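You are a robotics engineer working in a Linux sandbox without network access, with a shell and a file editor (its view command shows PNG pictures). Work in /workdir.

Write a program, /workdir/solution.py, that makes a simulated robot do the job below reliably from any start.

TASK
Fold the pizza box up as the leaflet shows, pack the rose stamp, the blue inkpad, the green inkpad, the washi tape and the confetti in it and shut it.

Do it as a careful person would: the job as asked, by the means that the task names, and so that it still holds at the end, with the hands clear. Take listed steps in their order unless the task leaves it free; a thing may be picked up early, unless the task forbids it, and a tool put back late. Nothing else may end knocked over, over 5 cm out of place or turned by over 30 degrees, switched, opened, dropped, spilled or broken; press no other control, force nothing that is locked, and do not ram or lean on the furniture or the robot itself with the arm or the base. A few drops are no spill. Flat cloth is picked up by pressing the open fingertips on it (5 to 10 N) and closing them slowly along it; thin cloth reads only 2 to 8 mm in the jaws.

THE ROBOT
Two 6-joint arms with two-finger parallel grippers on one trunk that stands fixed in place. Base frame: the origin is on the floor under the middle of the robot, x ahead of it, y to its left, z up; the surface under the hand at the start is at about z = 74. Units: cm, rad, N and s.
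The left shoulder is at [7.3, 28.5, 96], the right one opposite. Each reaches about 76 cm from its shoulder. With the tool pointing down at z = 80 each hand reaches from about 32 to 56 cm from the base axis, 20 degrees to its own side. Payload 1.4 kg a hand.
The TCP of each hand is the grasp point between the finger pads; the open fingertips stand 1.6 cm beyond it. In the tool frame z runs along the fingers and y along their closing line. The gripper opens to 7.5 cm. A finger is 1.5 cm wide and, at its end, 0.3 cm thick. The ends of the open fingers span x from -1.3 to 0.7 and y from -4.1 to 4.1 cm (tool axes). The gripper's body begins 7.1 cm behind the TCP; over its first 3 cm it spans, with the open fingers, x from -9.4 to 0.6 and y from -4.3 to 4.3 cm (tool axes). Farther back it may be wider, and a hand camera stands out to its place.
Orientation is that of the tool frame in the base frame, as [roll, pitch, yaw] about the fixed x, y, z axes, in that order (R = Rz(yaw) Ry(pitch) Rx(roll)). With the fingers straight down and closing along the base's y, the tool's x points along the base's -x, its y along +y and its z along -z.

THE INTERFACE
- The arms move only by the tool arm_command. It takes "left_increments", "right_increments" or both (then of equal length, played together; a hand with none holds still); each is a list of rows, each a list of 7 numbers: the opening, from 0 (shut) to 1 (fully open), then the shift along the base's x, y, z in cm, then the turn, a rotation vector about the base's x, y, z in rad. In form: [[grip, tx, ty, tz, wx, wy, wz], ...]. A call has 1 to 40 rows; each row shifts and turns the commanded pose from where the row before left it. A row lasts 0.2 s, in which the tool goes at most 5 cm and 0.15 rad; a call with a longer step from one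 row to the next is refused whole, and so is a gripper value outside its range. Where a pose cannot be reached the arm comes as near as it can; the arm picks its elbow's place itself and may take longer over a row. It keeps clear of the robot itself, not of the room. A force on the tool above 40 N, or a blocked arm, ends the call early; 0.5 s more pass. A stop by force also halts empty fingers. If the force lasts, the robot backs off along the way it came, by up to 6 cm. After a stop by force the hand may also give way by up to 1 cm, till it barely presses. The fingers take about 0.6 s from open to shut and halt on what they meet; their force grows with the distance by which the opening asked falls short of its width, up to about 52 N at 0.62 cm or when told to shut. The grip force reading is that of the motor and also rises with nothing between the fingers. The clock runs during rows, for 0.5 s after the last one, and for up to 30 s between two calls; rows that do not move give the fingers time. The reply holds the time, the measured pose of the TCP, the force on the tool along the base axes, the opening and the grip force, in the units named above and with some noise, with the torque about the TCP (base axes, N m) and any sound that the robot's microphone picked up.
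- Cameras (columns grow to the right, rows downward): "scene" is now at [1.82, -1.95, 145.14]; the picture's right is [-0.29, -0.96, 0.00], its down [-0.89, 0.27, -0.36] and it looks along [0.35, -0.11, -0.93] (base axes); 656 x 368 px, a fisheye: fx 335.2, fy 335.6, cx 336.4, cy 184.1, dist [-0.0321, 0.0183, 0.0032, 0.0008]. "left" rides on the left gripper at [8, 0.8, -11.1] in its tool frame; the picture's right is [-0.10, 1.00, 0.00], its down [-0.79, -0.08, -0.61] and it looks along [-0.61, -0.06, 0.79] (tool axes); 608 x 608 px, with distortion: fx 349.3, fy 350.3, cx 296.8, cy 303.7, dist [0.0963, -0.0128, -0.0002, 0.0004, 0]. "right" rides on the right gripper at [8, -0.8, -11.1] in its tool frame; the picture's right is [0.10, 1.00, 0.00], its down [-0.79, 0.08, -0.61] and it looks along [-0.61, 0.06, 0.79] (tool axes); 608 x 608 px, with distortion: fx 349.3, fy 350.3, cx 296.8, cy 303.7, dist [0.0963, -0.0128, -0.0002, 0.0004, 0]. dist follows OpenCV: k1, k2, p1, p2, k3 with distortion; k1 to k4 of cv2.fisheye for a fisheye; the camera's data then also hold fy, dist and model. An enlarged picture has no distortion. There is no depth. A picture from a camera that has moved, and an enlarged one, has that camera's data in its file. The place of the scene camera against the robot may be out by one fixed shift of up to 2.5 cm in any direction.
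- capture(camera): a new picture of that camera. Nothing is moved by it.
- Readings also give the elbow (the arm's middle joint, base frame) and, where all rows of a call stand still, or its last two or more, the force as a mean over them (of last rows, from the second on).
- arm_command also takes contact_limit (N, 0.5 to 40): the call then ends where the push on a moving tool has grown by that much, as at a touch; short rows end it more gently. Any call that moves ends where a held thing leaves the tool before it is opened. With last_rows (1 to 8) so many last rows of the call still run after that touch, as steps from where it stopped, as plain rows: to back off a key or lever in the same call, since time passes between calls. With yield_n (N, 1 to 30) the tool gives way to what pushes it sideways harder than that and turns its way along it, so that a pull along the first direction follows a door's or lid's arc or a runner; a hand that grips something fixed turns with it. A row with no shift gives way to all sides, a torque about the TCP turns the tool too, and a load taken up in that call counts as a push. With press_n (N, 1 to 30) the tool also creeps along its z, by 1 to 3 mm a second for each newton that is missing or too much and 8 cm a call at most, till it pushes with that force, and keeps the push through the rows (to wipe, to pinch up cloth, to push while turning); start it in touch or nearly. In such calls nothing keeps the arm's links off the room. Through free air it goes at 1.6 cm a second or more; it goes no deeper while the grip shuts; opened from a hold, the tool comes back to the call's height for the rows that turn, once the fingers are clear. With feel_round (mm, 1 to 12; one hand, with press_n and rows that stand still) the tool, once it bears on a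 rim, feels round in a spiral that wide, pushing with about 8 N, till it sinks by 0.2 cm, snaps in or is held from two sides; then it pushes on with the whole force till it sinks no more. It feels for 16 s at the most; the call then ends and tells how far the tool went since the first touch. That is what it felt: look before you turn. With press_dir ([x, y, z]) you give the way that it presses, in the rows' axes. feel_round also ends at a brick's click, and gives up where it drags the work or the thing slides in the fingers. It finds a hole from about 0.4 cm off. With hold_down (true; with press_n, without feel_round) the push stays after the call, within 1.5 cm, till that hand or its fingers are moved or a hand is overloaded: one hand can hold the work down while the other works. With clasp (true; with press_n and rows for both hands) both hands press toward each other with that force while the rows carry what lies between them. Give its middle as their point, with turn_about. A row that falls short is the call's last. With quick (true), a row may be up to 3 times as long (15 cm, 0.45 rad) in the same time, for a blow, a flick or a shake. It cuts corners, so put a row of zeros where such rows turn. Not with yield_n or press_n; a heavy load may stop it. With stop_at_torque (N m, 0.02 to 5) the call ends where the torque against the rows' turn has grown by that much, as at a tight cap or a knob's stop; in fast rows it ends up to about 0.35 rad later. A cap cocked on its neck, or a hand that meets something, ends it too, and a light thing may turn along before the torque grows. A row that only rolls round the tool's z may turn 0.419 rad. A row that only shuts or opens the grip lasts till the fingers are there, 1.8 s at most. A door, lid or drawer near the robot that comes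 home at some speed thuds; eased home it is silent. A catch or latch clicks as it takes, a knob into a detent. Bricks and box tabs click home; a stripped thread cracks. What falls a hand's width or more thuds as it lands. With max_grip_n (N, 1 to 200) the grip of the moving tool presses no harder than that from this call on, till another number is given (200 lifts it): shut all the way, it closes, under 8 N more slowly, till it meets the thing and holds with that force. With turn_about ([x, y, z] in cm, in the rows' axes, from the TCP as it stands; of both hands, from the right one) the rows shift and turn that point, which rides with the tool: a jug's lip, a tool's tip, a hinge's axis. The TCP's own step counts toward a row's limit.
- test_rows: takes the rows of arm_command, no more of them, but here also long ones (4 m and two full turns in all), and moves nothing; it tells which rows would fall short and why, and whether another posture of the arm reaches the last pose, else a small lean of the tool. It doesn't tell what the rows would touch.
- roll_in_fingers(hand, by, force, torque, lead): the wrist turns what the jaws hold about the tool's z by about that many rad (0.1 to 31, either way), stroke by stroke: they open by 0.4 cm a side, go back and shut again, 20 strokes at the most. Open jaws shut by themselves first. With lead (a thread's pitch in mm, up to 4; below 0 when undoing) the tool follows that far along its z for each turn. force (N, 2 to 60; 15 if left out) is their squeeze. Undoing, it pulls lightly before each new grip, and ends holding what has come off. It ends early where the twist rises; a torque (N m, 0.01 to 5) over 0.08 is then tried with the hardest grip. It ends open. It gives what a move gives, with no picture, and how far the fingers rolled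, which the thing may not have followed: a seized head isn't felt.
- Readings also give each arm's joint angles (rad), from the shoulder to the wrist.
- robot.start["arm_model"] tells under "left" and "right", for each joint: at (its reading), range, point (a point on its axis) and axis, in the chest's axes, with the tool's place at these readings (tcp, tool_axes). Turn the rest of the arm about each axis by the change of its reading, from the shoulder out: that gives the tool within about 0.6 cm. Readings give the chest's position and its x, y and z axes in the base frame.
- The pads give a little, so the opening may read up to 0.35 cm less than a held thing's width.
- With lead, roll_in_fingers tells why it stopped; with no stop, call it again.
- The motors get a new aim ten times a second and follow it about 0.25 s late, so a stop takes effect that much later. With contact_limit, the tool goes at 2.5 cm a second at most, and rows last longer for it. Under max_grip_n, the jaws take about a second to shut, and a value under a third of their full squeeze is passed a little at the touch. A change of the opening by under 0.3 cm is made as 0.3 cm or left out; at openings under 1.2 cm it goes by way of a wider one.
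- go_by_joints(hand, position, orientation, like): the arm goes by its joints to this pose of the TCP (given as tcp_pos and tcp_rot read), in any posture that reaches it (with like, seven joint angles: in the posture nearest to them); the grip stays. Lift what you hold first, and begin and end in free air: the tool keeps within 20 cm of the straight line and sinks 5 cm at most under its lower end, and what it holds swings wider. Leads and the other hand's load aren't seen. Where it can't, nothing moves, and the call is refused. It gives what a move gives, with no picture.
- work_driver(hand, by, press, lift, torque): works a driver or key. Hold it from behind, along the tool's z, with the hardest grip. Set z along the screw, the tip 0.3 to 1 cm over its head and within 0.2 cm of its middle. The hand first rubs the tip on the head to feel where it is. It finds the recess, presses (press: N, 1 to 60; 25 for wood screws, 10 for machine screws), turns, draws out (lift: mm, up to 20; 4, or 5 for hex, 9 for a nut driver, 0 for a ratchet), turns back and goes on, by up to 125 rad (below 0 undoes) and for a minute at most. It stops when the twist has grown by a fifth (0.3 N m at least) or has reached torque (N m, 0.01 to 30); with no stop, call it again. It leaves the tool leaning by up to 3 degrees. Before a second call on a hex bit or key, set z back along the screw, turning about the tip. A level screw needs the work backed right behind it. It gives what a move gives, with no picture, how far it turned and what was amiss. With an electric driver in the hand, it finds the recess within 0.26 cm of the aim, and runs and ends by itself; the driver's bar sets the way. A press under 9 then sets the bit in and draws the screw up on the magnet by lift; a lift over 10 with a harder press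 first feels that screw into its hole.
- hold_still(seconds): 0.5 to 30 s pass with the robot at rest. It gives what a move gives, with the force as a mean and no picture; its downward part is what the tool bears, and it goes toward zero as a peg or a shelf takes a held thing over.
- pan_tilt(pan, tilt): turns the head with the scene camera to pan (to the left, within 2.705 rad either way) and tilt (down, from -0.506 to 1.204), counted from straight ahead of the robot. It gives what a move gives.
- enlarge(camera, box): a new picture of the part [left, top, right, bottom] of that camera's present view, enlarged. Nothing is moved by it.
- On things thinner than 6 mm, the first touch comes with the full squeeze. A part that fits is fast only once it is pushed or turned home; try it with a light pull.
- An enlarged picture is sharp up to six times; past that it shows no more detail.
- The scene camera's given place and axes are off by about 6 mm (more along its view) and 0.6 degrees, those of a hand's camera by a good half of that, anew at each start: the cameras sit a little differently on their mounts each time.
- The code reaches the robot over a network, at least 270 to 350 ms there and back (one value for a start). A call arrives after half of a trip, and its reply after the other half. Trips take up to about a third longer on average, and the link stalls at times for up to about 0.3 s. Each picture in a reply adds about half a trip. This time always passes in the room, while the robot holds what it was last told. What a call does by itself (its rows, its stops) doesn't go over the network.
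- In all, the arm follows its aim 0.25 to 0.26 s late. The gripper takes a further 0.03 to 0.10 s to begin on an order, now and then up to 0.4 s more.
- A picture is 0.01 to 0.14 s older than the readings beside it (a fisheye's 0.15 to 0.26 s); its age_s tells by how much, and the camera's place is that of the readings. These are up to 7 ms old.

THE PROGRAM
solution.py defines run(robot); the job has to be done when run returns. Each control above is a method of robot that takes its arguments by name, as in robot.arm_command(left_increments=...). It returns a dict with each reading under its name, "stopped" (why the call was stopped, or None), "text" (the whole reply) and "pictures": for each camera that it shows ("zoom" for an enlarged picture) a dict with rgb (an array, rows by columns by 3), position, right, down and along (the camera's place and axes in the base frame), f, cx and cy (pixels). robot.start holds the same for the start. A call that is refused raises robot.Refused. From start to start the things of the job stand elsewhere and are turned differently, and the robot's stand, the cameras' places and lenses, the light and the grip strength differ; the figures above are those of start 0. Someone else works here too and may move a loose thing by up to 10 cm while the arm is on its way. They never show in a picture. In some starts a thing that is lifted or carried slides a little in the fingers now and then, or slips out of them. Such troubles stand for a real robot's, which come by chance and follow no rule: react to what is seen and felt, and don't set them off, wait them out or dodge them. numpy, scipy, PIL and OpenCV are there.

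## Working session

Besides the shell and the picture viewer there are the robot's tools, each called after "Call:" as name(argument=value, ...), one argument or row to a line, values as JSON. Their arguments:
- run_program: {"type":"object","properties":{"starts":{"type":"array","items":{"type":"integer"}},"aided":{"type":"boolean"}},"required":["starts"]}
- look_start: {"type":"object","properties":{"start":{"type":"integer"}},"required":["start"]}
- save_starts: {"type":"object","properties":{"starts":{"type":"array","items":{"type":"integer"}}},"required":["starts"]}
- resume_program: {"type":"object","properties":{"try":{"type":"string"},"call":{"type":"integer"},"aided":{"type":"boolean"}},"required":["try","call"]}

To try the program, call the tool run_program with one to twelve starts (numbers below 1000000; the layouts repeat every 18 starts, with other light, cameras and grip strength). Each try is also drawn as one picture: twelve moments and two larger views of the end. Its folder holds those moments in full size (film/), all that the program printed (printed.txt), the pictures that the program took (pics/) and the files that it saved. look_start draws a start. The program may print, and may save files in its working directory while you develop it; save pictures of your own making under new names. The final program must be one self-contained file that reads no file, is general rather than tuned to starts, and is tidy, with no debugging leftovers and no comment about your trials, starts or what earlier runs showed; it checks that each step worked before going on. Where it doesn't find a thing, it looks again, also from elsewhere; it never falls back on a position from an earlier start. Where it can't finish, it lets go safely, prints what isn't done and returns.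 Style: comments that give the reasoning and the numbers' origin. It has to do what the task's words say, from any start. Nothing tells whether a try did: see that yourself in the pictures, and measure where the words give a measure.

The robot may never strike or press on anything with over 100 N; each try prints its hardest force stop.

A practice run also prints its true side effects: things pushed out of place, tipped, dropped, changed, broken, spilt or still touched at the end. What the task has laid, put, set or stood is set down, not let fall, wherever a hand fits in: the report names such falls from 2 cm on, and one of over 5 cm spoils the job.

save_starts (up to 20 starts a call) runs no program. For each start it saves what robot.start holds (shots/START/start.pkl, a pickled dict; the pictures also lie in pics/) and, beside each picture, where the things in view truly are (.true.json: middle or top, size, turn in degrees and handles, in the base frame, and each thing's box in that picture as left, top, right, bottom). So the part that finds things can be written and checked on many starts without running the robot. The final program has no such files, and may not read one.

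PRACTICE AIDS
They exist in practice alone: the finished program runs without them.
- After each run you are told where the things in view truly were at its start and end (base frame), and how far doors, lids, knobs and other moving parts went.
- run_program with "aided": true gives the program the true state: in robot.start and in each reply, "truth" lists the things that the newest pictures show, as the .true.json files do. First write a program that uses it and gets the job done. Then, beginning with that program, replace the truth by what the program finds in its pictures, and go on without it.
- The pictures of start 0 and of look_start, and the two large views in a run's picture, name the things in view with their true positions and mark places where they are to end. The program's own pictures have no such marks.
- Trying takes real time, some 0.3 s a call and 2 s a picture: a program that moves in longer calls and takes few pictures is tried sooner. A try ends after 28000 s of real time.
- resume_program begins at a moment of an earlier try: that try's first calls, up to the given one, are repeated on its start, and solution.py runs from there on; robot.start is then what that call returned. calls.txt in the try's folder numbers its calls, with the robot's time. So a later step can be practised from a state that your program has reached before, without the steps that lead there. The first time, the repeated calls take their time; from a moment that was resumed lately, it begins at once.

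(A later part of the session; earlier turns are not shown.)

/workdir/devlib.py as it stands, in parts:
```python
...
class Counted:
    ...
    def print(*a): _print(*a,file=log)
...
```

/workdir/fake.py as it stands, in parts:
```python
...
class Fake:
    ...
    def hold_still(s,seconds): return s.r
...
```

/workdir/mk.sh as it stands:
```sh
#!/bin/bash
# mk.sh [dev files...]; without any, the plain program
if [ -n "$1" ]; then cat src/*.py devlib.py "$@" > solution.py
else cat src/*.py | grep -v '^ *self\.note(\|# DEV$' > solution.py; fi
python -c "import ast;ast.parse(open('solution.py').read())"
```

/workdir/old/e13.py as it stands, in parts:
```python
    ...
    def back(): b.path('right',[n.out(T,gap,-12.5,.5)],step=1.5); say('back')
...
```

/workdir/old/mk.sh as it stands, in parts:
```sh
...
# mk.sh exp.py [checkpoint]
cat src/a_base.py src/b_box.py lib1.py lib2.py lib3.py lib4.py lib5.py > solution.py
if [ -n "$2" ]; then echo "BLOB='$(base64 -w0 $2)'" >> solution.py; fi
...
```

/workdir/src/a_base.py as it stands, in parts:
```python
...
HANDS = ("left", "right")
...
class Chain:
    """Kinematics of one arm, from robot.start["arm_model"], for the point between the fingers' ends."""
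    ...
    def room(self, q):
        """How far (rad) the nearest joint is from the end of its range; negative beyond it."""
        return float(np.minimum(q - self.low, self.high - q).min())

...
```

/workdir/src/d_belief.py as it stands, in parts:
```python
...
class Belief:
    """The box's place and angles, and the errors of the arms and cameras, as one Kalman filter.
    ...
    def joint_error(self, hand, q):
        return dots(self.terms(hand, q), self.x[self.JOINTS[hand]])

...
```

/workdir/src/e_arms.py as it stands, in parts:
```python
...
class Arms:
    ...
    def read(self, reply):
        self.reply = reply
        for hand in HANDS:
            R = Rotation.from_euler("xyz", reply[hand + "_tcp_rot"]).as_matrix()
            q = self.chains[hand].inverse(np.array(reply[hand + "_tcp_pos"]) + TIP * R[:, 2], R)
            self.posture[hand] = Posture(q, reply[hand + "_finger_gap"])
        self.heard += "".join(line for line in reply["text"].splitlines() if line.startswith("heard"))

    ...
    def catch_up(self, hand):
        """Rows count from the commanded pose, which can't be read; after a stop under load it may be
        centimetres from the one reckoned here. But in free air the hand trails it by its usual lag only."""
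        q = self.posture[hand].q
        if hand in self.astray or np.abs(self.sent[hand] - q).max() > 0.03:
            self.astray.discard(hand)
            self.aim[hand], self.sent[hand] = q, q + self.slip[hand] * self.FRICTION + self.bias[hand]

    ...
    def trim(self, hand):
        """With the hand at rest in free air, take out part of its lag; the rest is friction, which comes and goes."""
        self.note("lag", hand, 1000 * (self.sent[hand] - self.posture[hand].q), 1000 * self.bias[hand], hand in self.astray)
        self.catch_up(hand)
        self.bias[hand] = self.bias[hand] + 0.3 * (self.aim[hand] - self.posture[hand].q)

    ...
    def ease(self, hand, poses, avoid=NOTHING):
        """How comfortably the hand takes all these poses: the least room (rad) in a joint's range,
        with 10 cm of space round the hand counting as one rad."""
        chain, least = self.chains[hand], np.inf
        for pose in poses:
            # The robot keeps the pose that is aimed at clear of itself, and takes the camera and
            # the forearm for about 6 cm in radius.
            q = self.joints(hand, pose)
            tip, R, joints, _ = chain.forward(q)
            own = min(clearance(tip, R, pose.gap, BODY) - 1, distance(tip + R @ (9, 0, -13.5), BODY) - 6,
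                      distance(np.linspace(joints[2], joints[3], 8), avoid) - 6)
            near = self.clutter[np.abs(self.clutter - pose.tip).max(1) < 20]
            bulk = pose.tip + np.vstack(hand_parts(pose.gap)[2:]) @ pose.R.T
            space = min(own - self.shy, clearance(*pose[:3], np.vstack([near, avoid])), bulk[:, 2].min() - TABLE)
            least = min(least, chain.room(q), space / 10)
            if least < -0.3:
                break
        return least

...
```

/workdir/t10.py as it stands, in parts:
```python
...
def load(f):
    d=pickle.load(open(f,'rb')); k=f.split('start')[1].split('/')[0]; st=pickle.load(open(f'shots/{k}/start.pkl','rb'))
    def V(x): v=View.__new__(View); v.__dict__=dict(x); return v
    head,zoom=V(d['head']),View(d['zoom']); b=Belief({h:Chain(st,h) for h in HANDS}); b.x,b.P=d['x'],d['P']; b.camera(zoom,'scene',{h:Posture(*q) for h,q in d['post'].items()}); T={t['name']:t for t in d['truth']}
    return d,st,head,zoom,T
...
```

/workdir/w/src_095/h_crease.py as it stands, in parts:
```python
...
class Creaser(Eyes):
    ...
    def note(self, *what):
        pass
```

```bash
cd /workdir && cat src/c_vision.py; cat devlib.py x5.py; ls runs/096_start9 | head -30
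```

```text
# ---------------------------------------------------------------- pictures

class View:
    """A picture with its camera; R's columns are the picture's right, down and along."""

    def __init__(self, picture):
        self.rgb = picture["rgb"]
        self.p = np.array(picture["position"], float)
        u, _, vt = np.linalg.svd(np.column_stack([picture[k] for k in ("right", "down", "along")]))
        self.R = u @ vt
        self.f = np.array([picture["f"], picture.get("fy", picture["f"])], float)
        self.c = np.array([picture["cx"], picture["cy"]], float)
        self.model, self.dist = picture.get("model"), picture.get("dist")
        self.size = np.array(self.rgb.shape[1::-1])
        self.hidden = np.zeros(self.rgb.shape[:2], np.uint8)  # where the robot is in the way

    def project(self, points):
        X, Y, Z = np.moveaxis((np.asarray(points, float) - self.p) @ self.R, -1, 0)
        if self.model == "fisheye":
            r = np.maximum(np.hypot(X, Y), 1e-9)
            t = np.arctan2(r, Z)
            k = self.dist
            scale = t * (1 + k[0] * t**2 + k[1] * t**4 + k[2] * t**6 + k[3] * t**8) / r
            x, y = X * scale, Y * scale
        else:
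            Z = np.maximum(Z, 0.3)
            x, y = X / Z, Y / Z
            if self.model == "radial":
                k1, k2, p1, p2, k3 = self.dist
                r2 = np.minimum(x * x + y * y, 2.0)  # the polynomial holds only within the picture
                s = 1 + k1 * r2 + k2 * r2**2 + k3 * r2**3
                x, y = (x * s + 2 * p1 * x * y + p2 * (r2 + 2 * x * x),
                        y * s + p1 * (r2 + 2 * y * y) + 2 * p2 * x * y)
        return np.stack([x, y], -1) * self.f + self.c

    def hide(self, points, margin):
        """Mark the convex part with these corners, and a margin in pixels, as hidden."""
        points = points[(points - self.p) @ self.R[:, 2] > 1.5]
        if len(points) > 2:
            hull = cv2.convexHull(np.clip(self.project(points), -3000, 3000).astype(np.int32))
            cv2.fillPoly(self.hidden, [hull], 1)
            cv2.polylines(self.hidden, [hull], True, 1, 2 * margin)

    def shows(self, pixels):
        """Which of these pixels lie in the picture, and clear of the robot."""
        inside = ((pixels > 4) & (pixels < self.size - 5)).all(-1)
        x, y = np.moveaxis(np.clip(pixels, 0, self.size - 1).astype(int), -1, 0)
        return inside & (self.hidden[y, x] == 0)


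def redness(rgb):
    """0.45 to 0.65 on the card in light or shade, under 0.15 on its cut edges and on all else nearby."""
    return (rgb[..., 0] - rgb[..., 1]) / (rgb[..., 0] + rgb[..., 1] + 12)


class Edges:
    """The steps in a picture that have red card on their redder side, filed by place and direction."""

    TURNED = 45.0  # a step turned by one rad is as unlike as one that lies this many pixels away
    KIND = 10.0  # and so much for card against card in place of card against something else

    def __init__(self, view):
        rgb = cv2.GaussianBlur(view.rgb.astype(np.float32), (0, 0), 1.1)
        excess = rgb[..., 0] - rgb[..., 1]
        level = (cv2.dilate(excess, np.ones((7, 7))).clip(0) + 40) / 150  # steps in the shade count as much
        gx, gy = (cv2.Sobel(excess, cv2.CV_32F, *order) / level for order in ((1, 0), (0, 1)))
        y, x = np.nonzero(cv2.Canny(gx.astype(np.int16), gy.astype(np.int16), 20, 36, L2gradient=True))
        down = -unit(np.c_[gx[y, x], gy[y, x]])
        place = np.c_[x, y].astype(float)
        red = redness(rgb)
        inner, outer = (ndimage.map_coordinates(red, (place + s * down).T[::-1], order=1, mode="nearest")
                        for s in (-2.5, 2.5))
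        keep = (inner > 0.27) & view.shows(place)
        self.place, self.down = place[keep], down[keep]
        contrast = np.clip(1.3 * (1 - outer[keep] / inner[keep]), 0, 1)
        self.tree = cKDTree(np.c_[self.place, self.TURNED * self.down, self.KIND * contrast])

    def match(self, pixels, normals, contrast):
        """For each expected step, the offset to the likest one seen and how unlike it is otherwise."""
        if len(self.place) == 0 or len(pixels) == 0:
            return np.zeros(len(pixels)), np.full(len(pixels), 1e3)
        far, k = self.tree.query(np.c_[pixels, self.TURNED * normals, self.KIND * contrast])
        either = np.flatnonzero(contrast == 0)  # between two faces of card either one may be the brighter
        far2, k2 = self.tree.query(np.c_[pixels, -self.TURNED * normals, contrast][either])
        better = far2 < far[either]
        far[either[better]], k[either[better]] = far2[better], k2[better]
        offset = dots(self.place[k] - pixels, normals)
        return offset, np.sqrt(np.maximum(far**2 - offset**2, 0))


def expected_edges(shape, view):
    """The steps that a shape should show: panel, point, direction across (away from the red), contrast.

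    A face's outline shows against the room, against its own pale cut edge, or by a change of
    shade against another panel. A cut edge's far border shows where card lies behind it."""
    point, out, normal = shape.rim()
    ray = unit(point - view.p)
    facing = -dots(normal, ray)
    strip = RIM_CUT & (-dots(out, ray) > 0.3)
    near = np.sign(facing)[:, None] * normal
    across = unit(np.cross(np.cross(normal, out), ray))
    across *= np.sign(dots(across, np.where(strip[:, None], -near, out)))[:, None]
    seen = view.shows(view.project(point)) & (ray @ view.R[:, 2] > 0.3)
    first, second = np.flatnonzero(seen & (strip | (np.abs(facing) > 0.12))), np.flatnonzero(seen & strip)
    both, sign = np.r_[first, second], np.r_[np.ones(len(first)), -np.ones(len(second))][:, None]
    point, across = point[both] + sign * near[both] * CARD / 2, sign * across[both]
    panel, strip, rows = RIM_PANEL[both], strip[both], np.arange(len(both))

    inner, outer = shape.hits(view.p, point - 0.2 * across), shape.hits(view.p, point + 0.25 * across)
    outer[rows, panel] = np.inf
    inner_gap, outer_gap = inner.min(1), outer.min(1)
    red_inside = np.isfinite(inner_gap) & ((inner.argmin(1) == panel) | (strip & (inner_gap > -0.3)))
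    other = shape.R[outer.argmin(1), :, 2]
    shaded = (outer_gap > -0.8) & ((np.abs(dots(other, normal[both])) < 0.8) | (outer_gap > 1.5))
    bare = np.isinf(outer_gap)
    keep = red_inside & (bare | np.where(strip, outer_gap > 0.6, shaded))
    contrast = np.where(bare, 1.0, np.where(strip, 0.7, 0.0))
    along = np.cross(normal, out)[both]
    return panel[keep], point[keep], across[keep], along[keep], contrast[keep]


Match = namedtuple("Match", "offset unlike weight slopes panel pixels across")


def match_shape(shape, view, edges):
    """Lay a shape over a picture. For each expected step: the offset to the one seen and its
    unlikeness (cm), a weight, and how the step moves with a shift and a turn (rad) of the whole
    and with each crease (degrees)."""
    panel, point, across, along, contrast = expected_edges(shape, view)
    pixels = view.project(point)
    spread = np.stack([(view.project(point + 0.01 * e) - pixels) * 100 for e in np.eye(3)], -1)
    run, step = np.einsum("nij,nj->ni", spread, along), np.einsum("nij,nj->ni", spread, across)
    normals = unit(run[:, ::-1] * (1, -1))
    normals *= np.sign(dots(normals, step))[:, None]
    scale = np.maximum(dots(normals, step), 1e-3)  # pixels a cm
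    offset, unlike = edges.match(pixels, normals, contrast)
    slope = np.einsum("ni,nij->nj", normals, spread) / scale[:, None]
    pivots = np.einsum("kij,kj->ki", shape.R, PIVOTS) + shape.t
    creases = np.einsum("kij,kj->ki", shape.R, CREASES)
    moment = np.cross(point, slope)
    by_crease = (moment @ creases.T + slope @ np.cross(pivots, creases).T) * CARRIED[panel] * math.pi / 180
    weight = np.minimum(np.linalg.norm(run, axis=1) / scale, 1) * np.where(contrast > 0, 1, 0.4)
    slopes = np.c_[slope, np.cross(point - shape.t[0], slope), by_crease]
    return Match(offset / scale, np.maximum(unlike - 9, 0) / scale, weight, slopes, panel, pixels, normals / scale[:, None])


def shared_weights(m):
    """The weights of a match, shared out where several expected steps claim the same one in the picture."""
    apart = m.pixels[None] - m.pixels[:, None]
    across, along = (np.abs(np.einsum("ijk,ik->ij", apart, way)) for way in (m.across, m.across[:, ::-1] * (1, -1)))
    same = (unit(m.across) @ unit(m.across).T > 0.7) * np.clip(2 - across / 0.2, 0, 1) * np.clip(1 - along / RIM_STEP, 0, 1)
    return m.weight / np.maximum(same @ m.weight, 1)


def finger_end(view, guess):
    """The pixel of a finger's end near a guess, or None unless it stands dark against a light ground."""
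    x, y = np.round(guess).astype(int) - (30, 30)
    light = cv2.GaussianBlur(view.rgb[y:y + 75, x:x + 61].max(2).astype(np.float32), (0, 0), 0.7)
    light = cv2.resize(light, None, fx=4, fy=4, interpolation=cv2.INTER_LINEAR)
    finger, ground = np.percentile(light[-60:], 20), np.percentile(light[:120], 15)
    if ground < finger + 35:
        return None
    labels, _ = ndimage.label(light < (finger + ground) / 2)
    dark = labels == np.bincount(labels[-1], minlength=2)[1:].argmax() + 1
    top = dark.any(1).argmax()
    if top == 0 or not 20 < dark[top + 16].sum() < 56:  # 4 pixels down it is about 9 wide
        return None
    return np.array([x + np.nonzero(dark[top:top + 16])[1].mean() / 4, y + top / 4]) - 0.375


CELL = 0.4  # cm a pixel of the map of the table
MAP_X, MAP_Y = np.arange(8, 84, CELL), np.arange(-60, 80, CELL)


def cells(points):
    """Column and row of the map for places on the table."""
    return (np.asarray(points)[..., 1::-1] - (MAP_Y[0], MAP_X[0])) / CELL


def from_above(view, height=0.0):
    """The picture laid flat on a level at this height over the table, and where it shows anything."""
    pixels = view.project(np.stack(np.broadcast_arrays(MAP_X[:, None], MAP_Y, TABLE + height), -1))
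    flat = cv2.remap(view.rgb, pixels.astype(np.float32), None, cv2.INTER_LINEAR)
    return flat.astype(np.float32), view.shows(pixels)


def silhouette(shape, view):
    """The cells of the map that the box covers as this camera sees it."""
    mask = np.zeros((len(MAP_X), len(MAP_Y)), np.uint8)
    for k in range(len(NAMES)):
        rays = shape.outline(k) - view.p
        cv2.fillPoly(mask, [np.round(cells(view.p + rays * (TABLE - view.p[2]) / rays[:, 2:])).astype(np.int32)], 1)
    return mask


def distance_to(mask):
    return ndimage.distance_transform_edt(mask == 0) * CELL


def search_box(view, angles, yaws):
    """The place where the box's silhouette covers most red and has least of it round it."""
    flat, shown = from_above(view)
    red = np.where(redness(flat) > 0.28, 1, -1).astype(np.float32) * shown
    middle = len(MAP_X) // 2, len(MAP_Y) // 2 - 30  # about where the box is worked on
    best = -np.inf, None
    for yaw in yaws:
        stamp = silhouette(Shape((MAP_X[middle[0]], MAP_Y[middle[1]], yaw), angles), view).astype(np.float32)
        stamp = 2 * stamp - cv2.dilate(stamp, np.ones((9, 9)))
        score = cv2.filter2D(red, -1, stamp, anchor=middle[::-1], borderType=cv2.BORDER_CONSTANT)
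        row, column = np.unravel_index(score.argmax(), score.shape)
        best = max(best, (score.max(), (MAP_X[row], MAP_Y[column], yaw)), key=lambda found: found[0])
    return best[1]


class Table:
    """How far the table reaches, and what stands on it besides the box: tray, leaflet and shirts."""

    def __init__(self, view, shape):
        flat, shown = from_above(view)
        tone = np.log(cv2.GaussianBlur(flat, (0, 0), 1) + 5)
        tone = np.dstack([tone[..., 0] - tone[..., 1], tone[..., 0]])  # how warm, and how bright in red
        from_box = distance_to(silhouette(shape, view))
        box = from_box < 1.0

        # The table's own tone is a smooth function of the place, fitted to the cells that are like it.
        x, y = np.meshgrid(np.linspace(-1, 1, len(MAP_X)), np.linspace(-1, 1, len(MAP_Y)), indexing="ij")
        terms = np.dstack([np.ones_like(x), x, y, x * x, x * y, y * y])
        off = tone - np.median(tone[shown & ~box & (from_box < 6)], 0)
        for _ in range(4):
            like = shown & ~box & (np.abs(off) < (0.035, 0.15)).all(2)
            off = tone - terms @ np.linalg.lstsq(terms[like], tone[like], rcond=None)[0]
        labels, _ = ndimage.label(ndimage.binary_opening(shown & (np.abs(off) < (0.06, 0.45)).all(2) | box, iterations=3))
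        bare = np.argwhere(labels == np.bincount(labels[box]).argmax())[:, ::-1].astype(np.int32)
        table = cv2.fillConvexPoly(np.zeros(box.shape, np.uint8), cv2.convexHull(bare), 1) > 0

        # White is about 0.08 warmer than the table and 0.25 brighter; half of that parts the two.
        things = table & shown & ~box & (np.abs(off[..., 0]) / 0.08 + off[..., 1] / 0.25 > 1)
        things = ndimage.binary_opening(ndimage.binary_fill_holes(things), iterations=2)
        labels, count = ndimage.label(things)
        points = []
        for k in range(1, count + 1):
            part = labels == k
            if part.sum() * CELL**2 < 40:
                things &= ~part
            elif part[-1].any() and np.ptp(MAP_Y[part.any(0)]) > 35:
                # The leaflet, 42 by 30 cm, leans back at 60 degrees from its near edge.
                columns = np.flatnonzero(part.any(0))[::3]
                foot = np.c_[MAP_X[part[:, columns].argmax(0)], MAP_Y[columns], np.full(len(columns), TABLE)]
                points += [foot + up * np.array([cos(60), 0, sin(60)]) for up in np.arange(0, 30, 1.5)]
            else:
                rows, columns = np.nonzero(part[::3, ::3])
                heights = np.where(distance_to(~part)[3 * rows, 3 * columns] < 2, TRAY_RIM, GOODS_TOP)
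                points.append(np.c_[MAP_X[3 * rows], MAP_Y[3 * columns], TABLE + heights])
        self.points = np.vstack(points + [np.empty((0, 3))])
        self.free = distance_to(things) - distance_to(~things)
        self.inside = distance_to(~table) - distance_to(table)

    def colour(self, view):
        """The bare table's colour in a picture."""
        flat, shown = from_above(view)
        bare = shown & (self.free > 1.5) & (self.inside > 2) & (redness(flat) < 0.1)
        if bare.sum() < 30:
            raise Trouble("no bare table is in view")
        return np.median(flat[bare], 0)

    @staticmethod
    def lookup(field, points):
        return ndimage.map_coordinates(field, np.moveaxis(cells(points), -1, 0)[::-1], order=1, mode="nearest")


import pickle,time,sys,glob
np.set_printoptions(precision=2,suppress=True,linewidth=200)
TN={'left side':'sideL','right side':'sideR','left front ear':'earFL','right front ear':'earFR','left back ear':'earBL','right back ear':'earBR','front wall':'front','wall top':'top','inner wall':'inner','back wall':'back','lid':'lid','lid flap':'flap','left lid wing':'wingL','right lid wing':'wingR'}
def truth(r): return {t['name'].replace('pizza box ',''):t for t in r.get('truth',[])}
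def tangles(r): return {TN[n]:t['now'] for n,t in truth(r).items() if n in TN}
def tplace(r):
    b=truth(r).get('pizza box'); return None if b is None else np.array([*b['centre'][:2],np.radians(b['yaw'])])
def overlay(view,shape,edges=True):
    im=np.ascontiguousarray(view.rgb[:,:,::-1]).copy(); im[view.hidden>0]//=2
    e=Edges(view)
    if edges: im[e.place[:,1].astype(int),e.place[:,0].astype(int)]=(255,120,0)
    panel,point,across,along,contrast=expected_edges(shape,view)
    for q,c in zip(view.project(point),contrast): cv2.circle(im,tuple((q*16).astype(int).tolist()),26,(0,255,0) if c==1 else (0,255,255) if c>0 else (255,255,255),-1,cv2.LINE_AA,4)
    return im
def sheet(ims,cols=3,size=608,out='w/m.png'):
    ims=[cv2.resize(i,None,fx=size/max(i.shape[:2]),fy=size/max(i.shape[:2]),interpolation=cv2.INTER_AREA) for i in ims]
    H=max(i.shape[0] for i in ims);W=max(i.shape[1] for i in ims); cols=min(cols,len(ims)); M=np.zeros((-(-len(ims)//cols)*H,cols*W,3),np.uint8)
    for k,i in enumerate(ims): M[k//cols*H:k//cols*H+i.shape[0],k%cols*W:k%cols*W+i.shape[1]]=i
    cv2.imwrite(out,M)
def label(im,t): cv2.putText(im,t,(4,im.shape[0]-8),0,.6,(0,255,255),2); return im
def _f(x):
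    if isinstance(x,(float,np.floating)): return f'{x:.2f}'.rstrip('0').rstrip('.')
    if isinstance(x,(np.ndarray,list,tuple)): return '['+' '.join(_f(y) for y in x)+']'
    return str(x)
LAST={}
def _note(s,*what):
    T=tangles(s.reply); LAST.update(T); p=tplace(s.reply)
    print(f"{s.reply['time']:.0f}/{NCALL[0]}",' '.join(_f(w) for w in what),'|',' '.join(f'{k}={a:.0f}' for k,a in LAST.items() if k in FOCUS),'' if p is None else _f(np.round(p*[1,1,57.3],1))+' z'+_f(float(truth(s.reply)['pizza box']['centre'][2])))
FOCUS=set()
Arms.note=_note; LAST_EASE=[0]
_pic=Eyes.picture
def _picture(s,camera):
    rb=s.robot; cap=rb.capture
    class W:
        def capture(_,**k):
            r=cap(**k); s.reply=dict(s.reply,truth=r.get('truth',[])); return r
    s.robot=W()
    try: return _pic(s,camera)
    finally: s.robot=rb
Eyes.picture=_picture
_cu=Eyes.close_up
def _close_up(s,pts):
    rb=s.robot
    class W:
        def enlarge(_,**k):
            r=rb.enlarge(**k); s.reply=dict(s.reply,truth=r.get('truth',[])); return r
    s.robot=W()
    try: return _cu(s,pts)
    finally: s.robot=rb
Eyes.close_up=_close_up
_see=Belief.see; SEES=[]
def _bsee(b,view,camera,post,*a):
    prior=(b.x.copy(),b.P.copy(),b.angles.copy(),b.doubt.copy(),dict(b.last_posture)); raw=(view.p.copy(),view.R.copy())
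    ok=_see(b,view,camera,post,*a); j=JOB[0]; T=tangles(j.reply); p=tplace(j.reply)
    err={k:round(b.angle(k)-a) for k,a in T.items() if abs(b.angle(k)-a)>5}
    n=len(SEES); SEES.append(1)
    if not ok or err or VERBOSE: print(f'   see#{n} {camera} {ok} {_f(np.round([*b.fit,b.score]))}',err or '', '' if p is None else _f(np.round((b.place-p)*[1,1,57.3],1)))
    cv2.imwrite(f'see{n:03d}.jpg',label(overlay(view,b.shape()),f'{n} {camera} {ok}'),[cv2.IMWRITE_JPEG_QUALITY,80])
    pickle.dump(dict(prior=prior,raw=raw,view={k:v for k,v in view.__dict__.items() if k not in('rgb','hidden')},png=cv2.imencode('.png',view.rgb)[1],camera=camera,post={h:tuple(q) for h,q in post.items()},angles=T,place=p),open(f'see{n:03d}.pkl','wb'))
    return ok
_play=Arms.play
def _dplay(s,tracks,*a,**k):
    try: return _play(s,tracks,*a,**k)
    except Trouble as t:
        import inspect as I
        h=list(tracks)[0]
        print('  STOP in',' < '.join(f'{f.function}:{f.lineno}' for f in I.stack()[1:5]),'rows',len(tracks[h]),'tip',_f(s.pose(h).tip),'z',_f(s.pose(h).R[:,2]),'F',s.reply[h+'_contact_force'],'q',_f(s.posture[h].q),'call',NCALL[0],[l[:200] for l in s.reply['text'].splitlines() if 'reach' in l])
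        raise
Arms.play=_dplay
NCALL=[0]
class Counted:
    def __init__(s,rb): s.rb=rb; s.start=rb.start; s.Refused=rb.Refused
    def __getattr__(s,n):
        f=getattr(s.rb,n)
        def g(**k): NCALL[0]+=1; return f(**k)
        return g
JOB=[]; VERBOSE=False
_print=print
def devjob(robot,cls):
    global print
    log=open('log.txt','w',buffering=1)
    def print(*a): _print(*a,file=log)
    Belief.see=_bsee; j=cls(Counted(robot)); JOB.append(j)
    pickle.dump({k:v for k,v in robot.start.items() if k!='pictures'},open('start.pkl','wb')); return j
_inspect=Eyes.inspect
def _dinspect(s,*a):
    _inspect(s,*a); b=s.belief
    pickle.dump(dict(belief=(b.x,b.P,b.angles,b.doubt,b.last_posture),arms=(s.bias,s.aim,s.sent,s.slip,s.gap),heard=s.heard,fixed=b.fixed,extra={k:getattr(s,k) for k in getattr(s,'KEEP',())}),open(f'ck{NCALL[0]}.pkl','wb'))
Eyes.inspect=_dinspect
def resumed(robot,cls,run,call,see=None):
    robot.start={**pickle.load(open(f'/workdir/runs/{run}/start.pkl','rb')),**robot.start}
    j=devjob(robot,cls); b=j.belief; NCALL[0]=call; j.fingers_seen=dict.fromkeys(HANDS,3)
    if see is None:
        d=pickle.load(open(f'/workdir/runs/{run}/ck{call}.pkl','rb')); b.x,b.P,b.angles,b.doubt,b.last_posture=d['belief']; j.bias,j.aim,j.sent,j.slip,j.gap=d['arms']; j.heard=d['heard']; b.fixed=d.get('fixed',b.fixed)
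        for k,v in d['extra'].items(): setattr(j,k,v)
    else: b.x,b.P,b.angles,b.doubt,b.last_posture=pickle.load(open(f'/workdir/runs/{run}/see{see:03d}.pkl','rb'))['prior']
    j.table=Table(j.overview(),b.shape()); j.clutter=j.table.points; j.inspect(); return j
def guarded(f):
    def run(robot):
        import traceback
        try: f(robot)
        except Exception: print(traceback.format_exc())
    return run
def snap(j,name,cam='scene'):
    v=j.close_up(j.belief.shape().points()) if cam=='scene' else j.picture(cam)
    cv2.imwrite(f'snap_{name}.jpg',label(np.ascontiguousarray(v.rgb[:,:,::-1]),name))
_real_run=run
_Job=Job
@guarded
def run(robot):
    global Job
    j=devjob(robot,_Job); Job=lambda rb: j
    st=j.see_through
    def see_through(step):
        FOCUS.clear(); FOCUS.update({'fold_sides':{'sideL','sideR'},'fold_ears':{'earBL','earBR','earFL','earFR'},'fold_front':{'front','top','inner'},'fold_back':{'back','lid','flap','wingL','wingR'},'shut':{'back','lid','flap'}}.get(step.__name__,()))
        j.note('=====',step.__name__); return st(step)
    j.see_through=see_through
    rd=j.read
    def read(r):
        rd(r)
        if r['time']>2600: raise RuntimeError('too long')
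    j.read=read
    _real_run(robot); j.note('END'); snap(j,'end')
calls.txt
ck105.pkl
ck114.pkl
ck124.pkl
ck134.pkl
ck144.pkl
ck154.pkl
ck164.pkl
ck174.pkl
ck184.pkl
ck195.pkl
ck210.pkl
ck219.pkl
ck230.pkl
ck241.pkl
ck250.pkl
ck261.pkl
ck270.pkl
ck288.pkl
ck306.pkl
ck324.pkl
ck342.pkl
ck36.pkl
ck362.pkl
ck371.pkl
ck395.pkl
ck405.pkl
ck415.pkl
ck425.pkl
ck435.pkl
```

```bash
cd /workdir && python - <<'E'
import pickle,glob,numpy as np,re
Q=[]
for f in glob.glob('runs/09[3-6]_start*/see*.pkl'):
    try: d=pickle.load(open(f,'rb'))
    except Exception as e: continue
    for h,(q,g) in d['post'].items():
        if h==d['camera']: Q.append(list(q)+[g,h=='left'])
Q=np.array(Q); print(len(Q))
np.set_printoptions(precision=2,suppress=True,linewidth=200)
for q in Q[np.argsort(-Q[:,3])[:40]]: print(q)
E
grep -h "out of reach, app" runs/09*_start*/log.txt | sed 's/.*STOP in//' | cut -c1-330 | tail -30
```

```text
774
[0.15 1.12 0.8  1.43 1.5  1.69 5.95 1.  ]
[0.09 1.   1.04 1.43 1.51 1.64 5.92 1.  ]
[-0.1   1.02  1.12  1.43  1.18  1.53  5.95  1.  ]
[ 0.15  1.11  0.96  1.42  1.96 -1.52  5.91  1.  ]
[0.43 1.12 0.92 1.41 1.12 1.75 5.92 1.  ]
[0.06 1.04 1.1  1.41 1.11 1.58 6.08 1.  ]
[0.16 0.99 1.1  1.41 1.34 1.73 6.02 1.  ]
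[ 0.88  1.18  0.58  1.4   1.61 -0.69  4.04  0.  ]
[0.16 0.98 1.12 1.4  1.33 1.73 5.88 1.  ]
[0.13 1.03 1.02 1.4  1.34 1.59 5.97 1.  ]
[ 0.08  1.06  0.95  1.4   1.8  -1.54  6.17  1.  ]
[0.24 1.   1.03 1.39 1.54 1.76 6.13 1.  ]
[0.9  1.15 0.62 1.39 1.61 0.91 3.17 0.  ]
[ 0.1   1.09  0.91  1.38  1.77 -1.51  6.15  1.  ]
[0.05 0.97 1.11 1.38 1.49 1.7  5.98 1.  ]
[0.09 0.93 1.16 1.38 1.51 1.63 6.12 1.  ]
[-0.12  1.09  0.82  1.38  1.64  1.4   5.95  1.  ]
[-0.01  1.1   0.88  1.37  1.39  1.52  6.12  1.  ]
[ 0.84  1.18  0.59  1.37  1.56 -0.65  4.11  0.  ]
[ 0.1   1.11  0.87  1.37  1.78 -1.5   6.15  1.  ]
[-0.01  1.14  0.83  1.36  1.39  1.53  6.12  1.  ]
[-0.24  0.97  1.08  1.35  1.6   1.35  6.16  1.  ]
[0.23 0.8  1.26 1.34 1.52 1.76 6.08 1.  ]
[-0.23  1.02  0.99  1.34  1.58  1.4   5.88  1.  ]
[ 0.9   1.15  0.64  1.34  1.59 -0.63  4.03  0.  ]
[0.04 0.99 1.1  1.34 1.34 1.61 6.09 1.  ]
[-0.22  0.99  1.03  1.33  1.65  1.31  5.88  1.  ]
[0.91 1.13 0.68 1.33 1.6  0.96 3.17 0.  ]
[0.86 1.14 0.67 1.33 1.55 0.94 3.18 0.  ]
[-0.22  0.97  1.09  1.33  1.61  1.42  5.9   1.  ]
[0.24 0.96 1.11 1.33 1.52 1.75 5.95 1.  ]
[0.91 1.14 0.66 1.32 1.57 0.89 3.16 0.  ]
[ 0.89  1.15  0.65  1.32  1.56 -0.71  4.12  0.  ]
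[ 0.89  1.15  0.64  1.31  1.6  -0.67  4.01  0.  ]
[0.19 1.01 1.   1.31 1.52 1.73 6.14 1.  ]
[-0.36  1.12  0.77  1.31  1.61  1.16  7.37  1.  ]
[0.91 1.14 0.65 1.31 1.59 0.92 3.16 0.  ]
[0.95 0.93 0.9  1.31 1.55 0.93 7.5  0.  ]
[-0.21  0.91  1.19  1.31  1.58  1.43  6.05  1.  ]
[ 0.99  0.92  0.89  1.31  1.56 -0.77  7.5   0.  ]
 travel:1071 < hover:1284 < approach:1278 < lift:1384 rows 22 tip [21.97 18.73 80.73] z [-0.02 -0.21 -0.98] F [-0.6, -0.3, 0.3] q [0.66 -0.13 2.59 0.55 1.38 -1.17] call 27 ["left hand out of reach, approached as far as the arm can: row 22 (row 22: the arm would meet the robot's body; short by 1.3 cm and 0.087 rad)"]
 travel:1071 < hover:1284 < approach:1278 < lift:1384 rows 22 tip [22.53 19.1 80.99] z [0.03 -0.02 -1] F [-0.9, 0.6, 1.1] q [0.78 -0.01 2.49 0.61 1.57 -0.97] call 30 ["left hand out of reach, approached as far as the arm can: row 21 (row 21: the arm would meet the robot's body; short by 0.7 cm and 0.052 rad)"]
 travel:1071 < hover:1284 < approach:1278 < lift:1384 rows 11 tip [21.24 18.33 80.37] z [-0.04 -0.21 -0.98] F [1.7, 1.7, 2.0] q [0.22 -0.08 2.66 0.54 1.35 1.43] call 33 ["left hand out of reach, approached as far as the arm can: row 11 (row 11: the arm would meet the robot's body; short by 0.4 cm and 0.0 rad)"]
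 move:991 < land:1293 < lift:1385 < attempt:1535 rows 3 tip [21.4 18.1 80.17] z [-0.09 -0.39 -0.91] F [0.9, 0.9, 1.3] q [0.06 0.06 2.65 0.49 1.15 1.25] call 38 ["left hand out of reach, approached as far as the arm can: row 1 (row 1: the arm would meet the robot's body; short by 1.6 cm and 0.0 rad)"]
 park:1074 < inspect:1139 < _dinspect:2458 < attempt:1538 rows 10 tip [26.03 47.76 98.67] z [-0.23 0.08 -0.97] F [1.7, 1.0, 1.2] q [-0.59 0.29 1.44 1.53 1.76 -0.03] call 91 ['left hand out of reach, approached as far as the arm can: row 10 (row 10: joint 4 at its end (1 is at the shoulder); short by 1.9 cm and 0.105 rad)']
 _lplay:2480 < travel:1071 < hover:1284 < approach:1278 rows 22 tip [22 18.77 80.68] z [-0.02 -0.21 -0.98] F [0.4, -0.1, 0.8] q [0.66 -0.13 2.59 0.55 1.39 -1.17] call 27 ["left hand out of reach, approached as far as the arm can: row 22 (row 22: the arm would meet the robot's body; short by 1.3 cm and 0.087 rad)"]
 _lplay:2480 < travel:1071 < hover:1284 < approach:1278 rows 22 tip [22.56 19.11 80.86] z [0.03 -0.01 -1] F [0.4, 0.2, 0.6] q [0.79 -0.01 2.49 0.61 1.58 -0.98] call 30 ["left hand out of reach, approached as far as the arm can: row 21 (row 21: the arm would meet the robot's body; short by 0.7 cm and 0.052 rad)"]
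 _lplay:2480 < move:991 < land:1293 < lift:1385 rows 3 tip [21.55 18.23 80.37] z [-0.03 -0.2 -0.98] F [1.4, -0.6, 1.1] q [0.24 -0.08 2.66 0.54 1.36 1.45] call 35 ["left hand out of reach, approached as far as the arm can: row 1 (row 1: the arm would meet the robot's body; short by 1.9 cm and 0.017 rad)"]
 _lplay:2480 < travel:1071 < hover:1284 < approach:1278 rows 11 tip [21.41 18.26 80.28] z [-0.1 -0.4 -0.91] F [1.6, 1.6, 1.9] q [0.05 0.07 2.64 0.51 1.15 1.23] call 38 ["left hand out of reach, approached as far as the arm can: row 11 (row 11: the arm would meet the robot's body; short by 0.4 cm and 0.017 rad)"]
 travel:1071 < hover:1284 < turn_ear:1592 < fold_ear:1619 rows 20 tip [32.13 6.82 84.05] z [0 0 -1] F [0.7, -0.8, 0.8] q [0.84 0.5 1.68 0.9 1.57 -0.81] call 199 ['left hand out of reach, approached as far as the arm can: row 20 (row 20: the arm would meet the other arm; short by 0.5 cm and 0.017 rad)']
 travel:1071 < hover:1284 < turn_ear:1592 < fold_ear:1619 rows 20 tip [32.23 6.92 83.98] z [0 -0 -1] F [0.0, 0.2, 0.4] q [0.84 0.5 1.69 0.9 1.57 -0.8] call 213 ['left hand out of reach, approached as far as the arm can: row 20 (row 20: the arm would meet the other arm; short by 0.8 cm and 0.035 rad)']
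 move:994 < release:1442 < bend:1457 < crease:1504 rows 2 tip [48.35 24.35 79.62] z [-0.31 -0.2 -0.93] F [-0.1, -0.5, -1.8] q [-0.02 1.1 0.9 1.38 1.4 1.52] call 205 ['left hand out of reach, approached as far as the arm can: row 2 (row 2: joint 4 at its end (1 is at the shoulder); short by 2.6 cm and 0.0 rad)']
 move:994 < let_go:1523 < recover:1530 < crease:1510 rows 4 tip [47.56 24.18 80.24] z [-0.32 -0.2 -0.93] F [-10.1, -0.6, -0.8] q [-0.01 1.07 0.94 1.39 1.4 1.53] call 207 ['left hand out of reach, approached as far as the arm can: row 2 (row 2: joint 4 at its end (1 is at the shoulder); short by 1.0 cm and 0.0 rad)']
 move:994 < let_go:1523 < recover:1530 < crease:1510 rows 2 tip [47.43 24.25 81.13] z [-0.31 -0.2 -0.93] F [-1.2, 0.7, -2.7] q [-0.02 1.04 0.95 1.39 1.4 1.53] call 208 ['left hand out of reach, approached as far as the arm can: row 1 (row 1: joint 4 at its end (1 is at the shoulder); short by 1.0 cm and 0.0 rad)']
 move:994 < release:1442 < bend:1457 < crease:1504 rows 2 tip [50.31 35.3 79.77] z [-0.25 0.2 -0.95] F [5.5, -0.4, -0.8] q [0.09 1.12 0.82 1.36 1.77 -1.52] call 525 ['left hand out of reach, approached as far as the arm can: row 2 (row 2: joint 4 at its end (1 is at the shoulder); short by 1.8 cm and 0.0 rad)']
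 move:994 < let_go:1523 < recover:1530 < crease:1510 rows 4 tip [49.2 35.37 81.26] z [-0.27 0.2 -0.94] F [0.5, 0.7, -1.5] q [0.1 1.07 0.88 1.38 1.77 -1.52] call 527 ['left hand out of reach, approached as far as the arm can: row 3 (row 3: joint 4 at its end (1 is at the shoulder); short by 1.0 cm and 0.0 rad)']
 move:994 < let_go:1523 < recover:1530 < crease:1510 rows 2 tip [49.19 35.41 81.28] z [-0.27 0.2 -0.94] F [-0.7, 0.4, -2.1] q [0.09 1.07 0.88 1.38 1.77 -1.52] call 528 ['left hand out of reach, approached as far as the arm can: row 1 (row 1: joint 4 at its end (1 is at the shoulder); short by 0.6 cm and 0.0 rad)']
```

```bash
cd /workdir && cat lib.py | head -40; python - <<'E'
from lib import *
import pickle,glob
for run in ['096_start9','096_start43','096_start3','096_start40']:
    st=pickle.load(open(f'runs/{run}/start.pkl','rb'))
    ch={h:Chain(st,h) for h in HANDS}; b=Belief(ch)
    rows=[]
    for f in sorted(glob.glob(f'runs/{run}/see*.pkl')):
        d=pickle.load(open(f,'rb'))
        if d['camera']!='left': continue
        b.x,b.P,b.angles,b.doubt,b.last_posture=d['prior']
        q=d['post']['left'][0]
        if q[3]>1.3: print(run,f[-10:],q,b.joint_error('left',q))
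E
```

```text
import glob as _g
for _p in sorted(_g.glob('/workdir/src/*.py'))+['/workdir/devlib.py']: exec(compile(open(_p).read(),_p,'exec'))
fm=_f
def resee(f,prep=None,share=.55):
    import os
    d=pickle.load(open(f,'rb')); st=pickle.load(open(os.path.dirname(f)+'/start.pkl','rb'))
    b=Belief({h:Chain(st,h) for h in HANDS}); b.x,b.P,b.angles,b.doubt,b.last_posture=d['prior']
    v=View.__new__(View); v.__dict__=dict(d['view']); v.rgb=cv2.imdecode(d['png'],1); v.hidden=np.zeros(v.rgb.shape[:2],np.uint8); v.p,v.R=d['raw']
    if prep: prep(b,d)
    t=time.process_time(); ok=b.see(v,d['camera'],{h:Posture(*q) for h,q in d['post'].items()},share); t=time.process_time()-t
    return ok,b,v,d,{k:round(b.angle(k)-a,1) for k,a in d['angles'].items() if abs(b.angle(k)-a)>2.5},t
096_start9 see042.pkl [-0.01  1.14  0.83  1.36  1.39  1.53] [-0.03 -0.    0.02  0.08 -0.   -0.02]
096_start9 see043.pkl [-0.01  1.1   0.88  1.37  1.39  1.52] [-0.03 -0.    0.02  0.07 -0.01 -0.02]
096_start9 see102.pkl [ 0.1   1.11  0.87  1.37  1.78 -1.5 ] [-0.04 -0.    0.02  0.08 -0.01 -0.  ]
096_start9 see103.pkl [ 0.1   1.09  0.91  1.38  1.77 -1.51] [-0.04  0.    0.02  0.08 -0.01 -0.  ]
096_start43 see024.pkl [0.19 1.01 1.   1.31 1.52 1.73] [-0.02  0.    0.    0.03  0.02 -0.04]
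096_start3 see026.pkl [0.24 1.   1.03 1.39 1.54 1.76] [-0.01 -0.01  0.01 -0.07 -0.01 -0.02]
096_start3 see069.pkl [ 0.08  1.06  0.95  1.4   1.8  -1.54] [-0.   -0.02  0.03 -0.08 -0.02 -0.02]
096_start40 see014.pkl [0.05 0.97 1.11 1.38 1.49 1.7 ] [-0.02  0.   -0.01  0.02  0.03  0.02]
096_start40 see016.pkl [0.09 0.93 1.16 1.38 1.51 1.63] [-0.02  0.   -0.01  0.02  0.03  0.03]
096_start40 see018.pkl [0.09 1.   1.04 1.43 1.51 1.64] [-0.02  0.   -0.01  0.02  0.03  0.03]
```

```bash
cd /workdir && cp -r src w/src_096 && python - <<'E'
import re
def sub(f,a,b):
    s=open(f).read(); assert s.count(a)==1,(f,a,s.count(a)); open(f,'w').write(s.replace(a,b))
sub('src/e_arms.py','''        centimetres from the one reckoned here. But in free air the hand trails it by its usual lag only."""
        q = self.posture[hand].q
        if hand in self.astray or np.abs(self.sent[hand] - q).max() > 0.03:
            self.astray.discard(hand)
''','''        centimetres from the one reckoned here. But at rest in free air a joint trails it by under 0.03 rad."""
        def trailing():
            return np.abs(self.sent[hand] - self.posture[hand].q).max() > 0.03

        if trailing():  # it may merely be still on its way
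            self.read(self.robot.hold_still(seconds=0.5))
        if hand in self.astray or trailing():
            q = self.posture[hand].q
            self.astray.discard(hand)
''')
sub('src/e_arms.py','''        self.note("lag", hand, 1000 * (self.sent[hand] - self.posture[hand].q), 1000 * self.bias[hand], hand in self.astray)
''','')
sub('src/e_arms.py','''            q = self.posture[hand].q
            self.astray.discard(hand)
''','''            q = self.posture[hand].q
            self.note("RESYNC", hand, 1000 * (self.sent[hand] - q), 1000 * self.bias[hand], hand in self.astray)
            self.astray.discard(hand)
''')
sub('src/e_arms.py','''            least = min(least, chain.room(q), space / 10)
''','''            least = min(least, chain.room(q), chain.room(q + self.belief.joint_error(hand, q)), space / 10)
''')
sub('src/e_arms.py','''        """How comfortably the hand takes all these poses: the least room (rad) in a joint's range,
        with 10 cm of space round the hand counting as one rad."""''','''        """How comfortably the hand takes all these poses: the least room (rad) in a joint's range, by
        its reading or its true angle, with 10 cm of space round the hand counting as one rad."""''')
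s=open('src/a_base.py').read()
open('src/a_base.py','w').write('''"""Folds the pizza box from its flat blank, packs the five goods in it and shuts it.

The walls go up in the leaflet's order: sides, ears, the front wall rolled over till its tabs
click, the back wall. Then the goods go in, in the order named, and the lid comes down with its
wings and flap inside.

The arms are soft and their readings some degrees off, and the card springs back. So a model of
the blank is fitted to a picture from the hand before each piece of work, and to one from the head
after it. What is seen then decides what is done next, so that a fold that did not hold, or a
thing that slipped or was moved, is simply taken up again.

Lengths are in cm and forces in N. Joints, yaws and headings are in rad; the angles of creases and
the tilts and leans of a hand are in degrees.
"""

'''+s)
E
./mk.sh && cat > unused.py <<'E'
import ast,re,collections
src=open('solution.py').read(); t=ast.parse(src)
loads=collections.Counter()
for n in ast.walk(t):
    if isinstance(n,ast.Name) and isinstance(n.ctx,ast.Load): loads[n.id]+=1
    if isinstance(n,ast.Attribute) and isinstance(n.ctx,ast.Load): loads[n.attr]+=1
for n in ast.walk(t):
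    if isinstance(n,(ast.FunctionDef,ast.ClassDef)) and not loads[n.name] and not n.name.startswith('__'): print('unused def',n.name,n.lineno)
    if isinstance(n,(ast.Import,ast.ImportFrom)):
        for a in n.names:
            if not loads[(a.asname or a.name)]: print('unused import',a.name)
    if isinstance(n,ast.Attribute) and isinstance(n.ctx,ast.Store) and not loads[n.attr]: print('unused attr',n.attr,n.lineno)
    if isinstance(n,ast.Name) and isinstance(n.ctx,ast.Store) and not loads[n.id] and n.id!='_': print('unused name',n.id,n.lineno)
    if isinstance(n,ast.FunctionDef):
        L={m.id for m in ast.walk(n) if isinstance(m,ast.Name) and isinstance(m.ctx,ast.Load)}
        S={m.id for m in ast.walk(n) if isinstance(m,ast.Name) and isinstance(m.ctx,ast.Store)}
        A={a.arg for a in n.args.args}
        for x in (S|A)-L-{'_','self'}: print('unused local',x,'in',n.name,n.lineno)
for i,l in enumerate(src.splitlines(),1):
    if len(l)>125: print('long',i,len(l))
    if l!=l.rstrip(): print('trail',i)
for m in re.finditer(r'\n\n\n\n',src): print('blank',src[:m.start()].count('\n'))
for m in re.finditer(r'[^\n]\n\n?(# -----|def |class )',src): 
    print('spacing',src[:m.start()].count('\n')+1,m[1])
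for w in('DEV','note(','LAST','trial','earlier','truth'): print(w,src.count(w))
E
python unused.py
```

```text
unused local front in swing_lid 1898
unused local depth in strokes 1830
unused name front 1901
long 1184 129
long 1310 130
long 1527 130
long 1668 129
long 1674 130
long 1715 134
long 1760 142
long 1906 132
long 2012 133
long 2113 129
long 2197 127
long 2200 126
long 2203 135
spacing 43 def 
spacing 109 def 
spacing 318 class 
spacing 588 class 
spacing 1070 class 
spacing 1274 class 
spacing 1548 def 
spacing 1800 def 
spacing 2287 class 
DEV 0
note( 0
LAST 0
trial 0
earlier 0
truth 0
```

```bash
cd /workdir && for n in 1184 1310 1527 1668 1674 1715 1760 1906 2012 2113 2197 2200 2203; do sed -n ${n}p solution.py; done; awk 'length>120' solution.py | wc -l;  awk 'length>120 && length<=125' solution.py
```

```text
            return Pose(middle - back * outward + 3 * camera + 12 * UP, axes(sin(lean) * outward - cos(lean) * UP, camera), OPEN)
        self.move(hand, raised(pose, 0.1), pose._replace(force=share * pose.force, moment=share * pose.moment), step=0.45, hold=1)
                rising = [Pose(here.tip + share * way, here.R, min(WIDE, here.gap + 2 * share)) for share in (0.25, 0.5, 0.75, 1)]
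        self.move("right", *[at_edge(cut, *stage) for stage in ((1, 2, 0, -8, 4), (5, 8, 0, -6, 4), (1, 2, 0, -8, 3))], step=0.6)
        self.move("right", at_edge(cut, 50, 22, 0.7, -30, 0), at_edge(cut, 30, 10, 0.5, -35, 0), cut.jaws(-40, 3, outer=(-13, 8)))
            return [self.wrench(cut, *stage) for stage in self.FRONT_WAY[1::2]] + [cut.jaws(6, 2, inner=(0.7, 1.4), on_inner=(-5, 0))]
        self.move("right", cut.jaws(2, 1.4, inner=finger), cut.jaws(2, 2.4, inner=finger + (0.8, -0.3)), cut.jaws(-10, 2.4, inner=(1.4, 4.2)),
            way = [self.behind_lid(max(w, wall), max(a, lid)) for w, a in ((35, 0), (47, 3), (64, 6), (80, 10), (90, 20), (90, 35))]
        self.move("left", *[down._replace(tip=down.tip + way @ plane) for way in np.array([(-0.7, 2), (-0.7, 6), (-6, 12)])], step=2)
    BERTHS = dict(zip(GOODS, ((-0.3, 3.0, True), (-4.9, 2.5, False), (-4.9, -2.3, False), (0.6, -2.4, True), (4.8, 1.2, False))))
            return self.is_inside(ring, 0.5) and all(cv2.pointPolygonTest(polygon, tuple(p), False) < 0 for p in others[:, :2])
        spots = sorted(berth + corners(*[np.arange(-15, 16) * 0.7] * 2, (0,))[:, :2], key=lambda s: np.linalg.norm(s - berth))
        options = [(hand, lean, spot, math.radians(heading)) for headings in ways for spot in list(filter(free, spots))[:20] or [berth]
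31
    return parts + [corners((-9.4, 1.0), (-half, half), (-7.9, -12.0)), corners((-8.0, -0.5), (-3.5, 3.5), (-12.0, -23.0)),
    return Match(offset / scale, np.maximum(unlike - 9, 0) / scale, weight, slopes, panel, pixels, normals / scale[:, None])
    same = (unit(m.across) @ unit(m.across).T > 0.7) * np.clip(2 - across / 0.2, 0, 1) * np.clip(1 - along / RIM_STEP, 0, 1)
        labels, _ = ndimage.label(ndimage.binary_opening(shown & (np.abs(off) < (0.06, 0.45)).all(2) | box, iterations=3))
            spread[self.JOINTS[hand]] = np.c_[np.full(6, 0.04), np.full(6, 0.02), np.full(6, 0.005), self.SAG, self.LOCAL]
            return Table.lookup(field, np.stack([places[:, :1] + c * u - s * v, places[:, 1:2] + s * u + c * v], -1)).min(1)
        return [(side, lean, 0.0, *extra) for extra in extras or [()] for lean in (0, 12, -12, 24, -24) for side in (1, -1)]
            return [cut.jaws(-1.7, WIDE, inner=(1.0, CARD), on_inner=(0, -12), on_outer=(0, -6)), pinning(cut, tilt, 4.5, 0)]
        self.move("left", *[self.astride(cut, 90 + t, t, CARD, depth, shut=True) for t in np.linspace(start, tilt, 7)[1:]])
        self.move("left", *[self.astride(cut, 90 + t, t, CARD, depth, shut=True) for t in np.linspace(tilt, start, 5)[1:]])
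        way = [opened(cut, pin, tilt) for tilt in (8, 14, 21, 27)] + [pressing(cut, pin, 120, 0), pressing(cut, pin, 138, 1)]
        pinned = self.pin("right", spots, headings, 12, swept(way + [raised(way[0], 6), raised(pose(90, side, 3.5), 7)]))
        self.move("right", self.saddle(cut(), 0), *[cut().jaws(-45, 5.5, inner=p) for p in ((0.5, 7.5), (-5, 9))], step=2.5)
            return Section(self.belief.place, "back", -1, lean).jaws(tilt, gap, inner=point, on_inner=pull * ray(wall + lid))
        cut, = self.approach("right", "front", lambda cut: [pose(cut, top)], [(1, lean) for lean in (0, 12, -12, 24)], 3)
                   "right": self.track("right", [guide(lid + 2, 85, 1.4), guide(64, 103, 2, 0.35 - more)], 0.7)}, hold=1)
    margins = ((good.give - np.abs(np.angle(tint, deg=True))) / 6, (np.abs(tint) - low) / 0.05, (high - np.abs(tint)) / 0.08)
            return self.beside(in_box(self.belief.place, *spot, CARD), self.belief.place[2] + heading, lean, gap, height)
```

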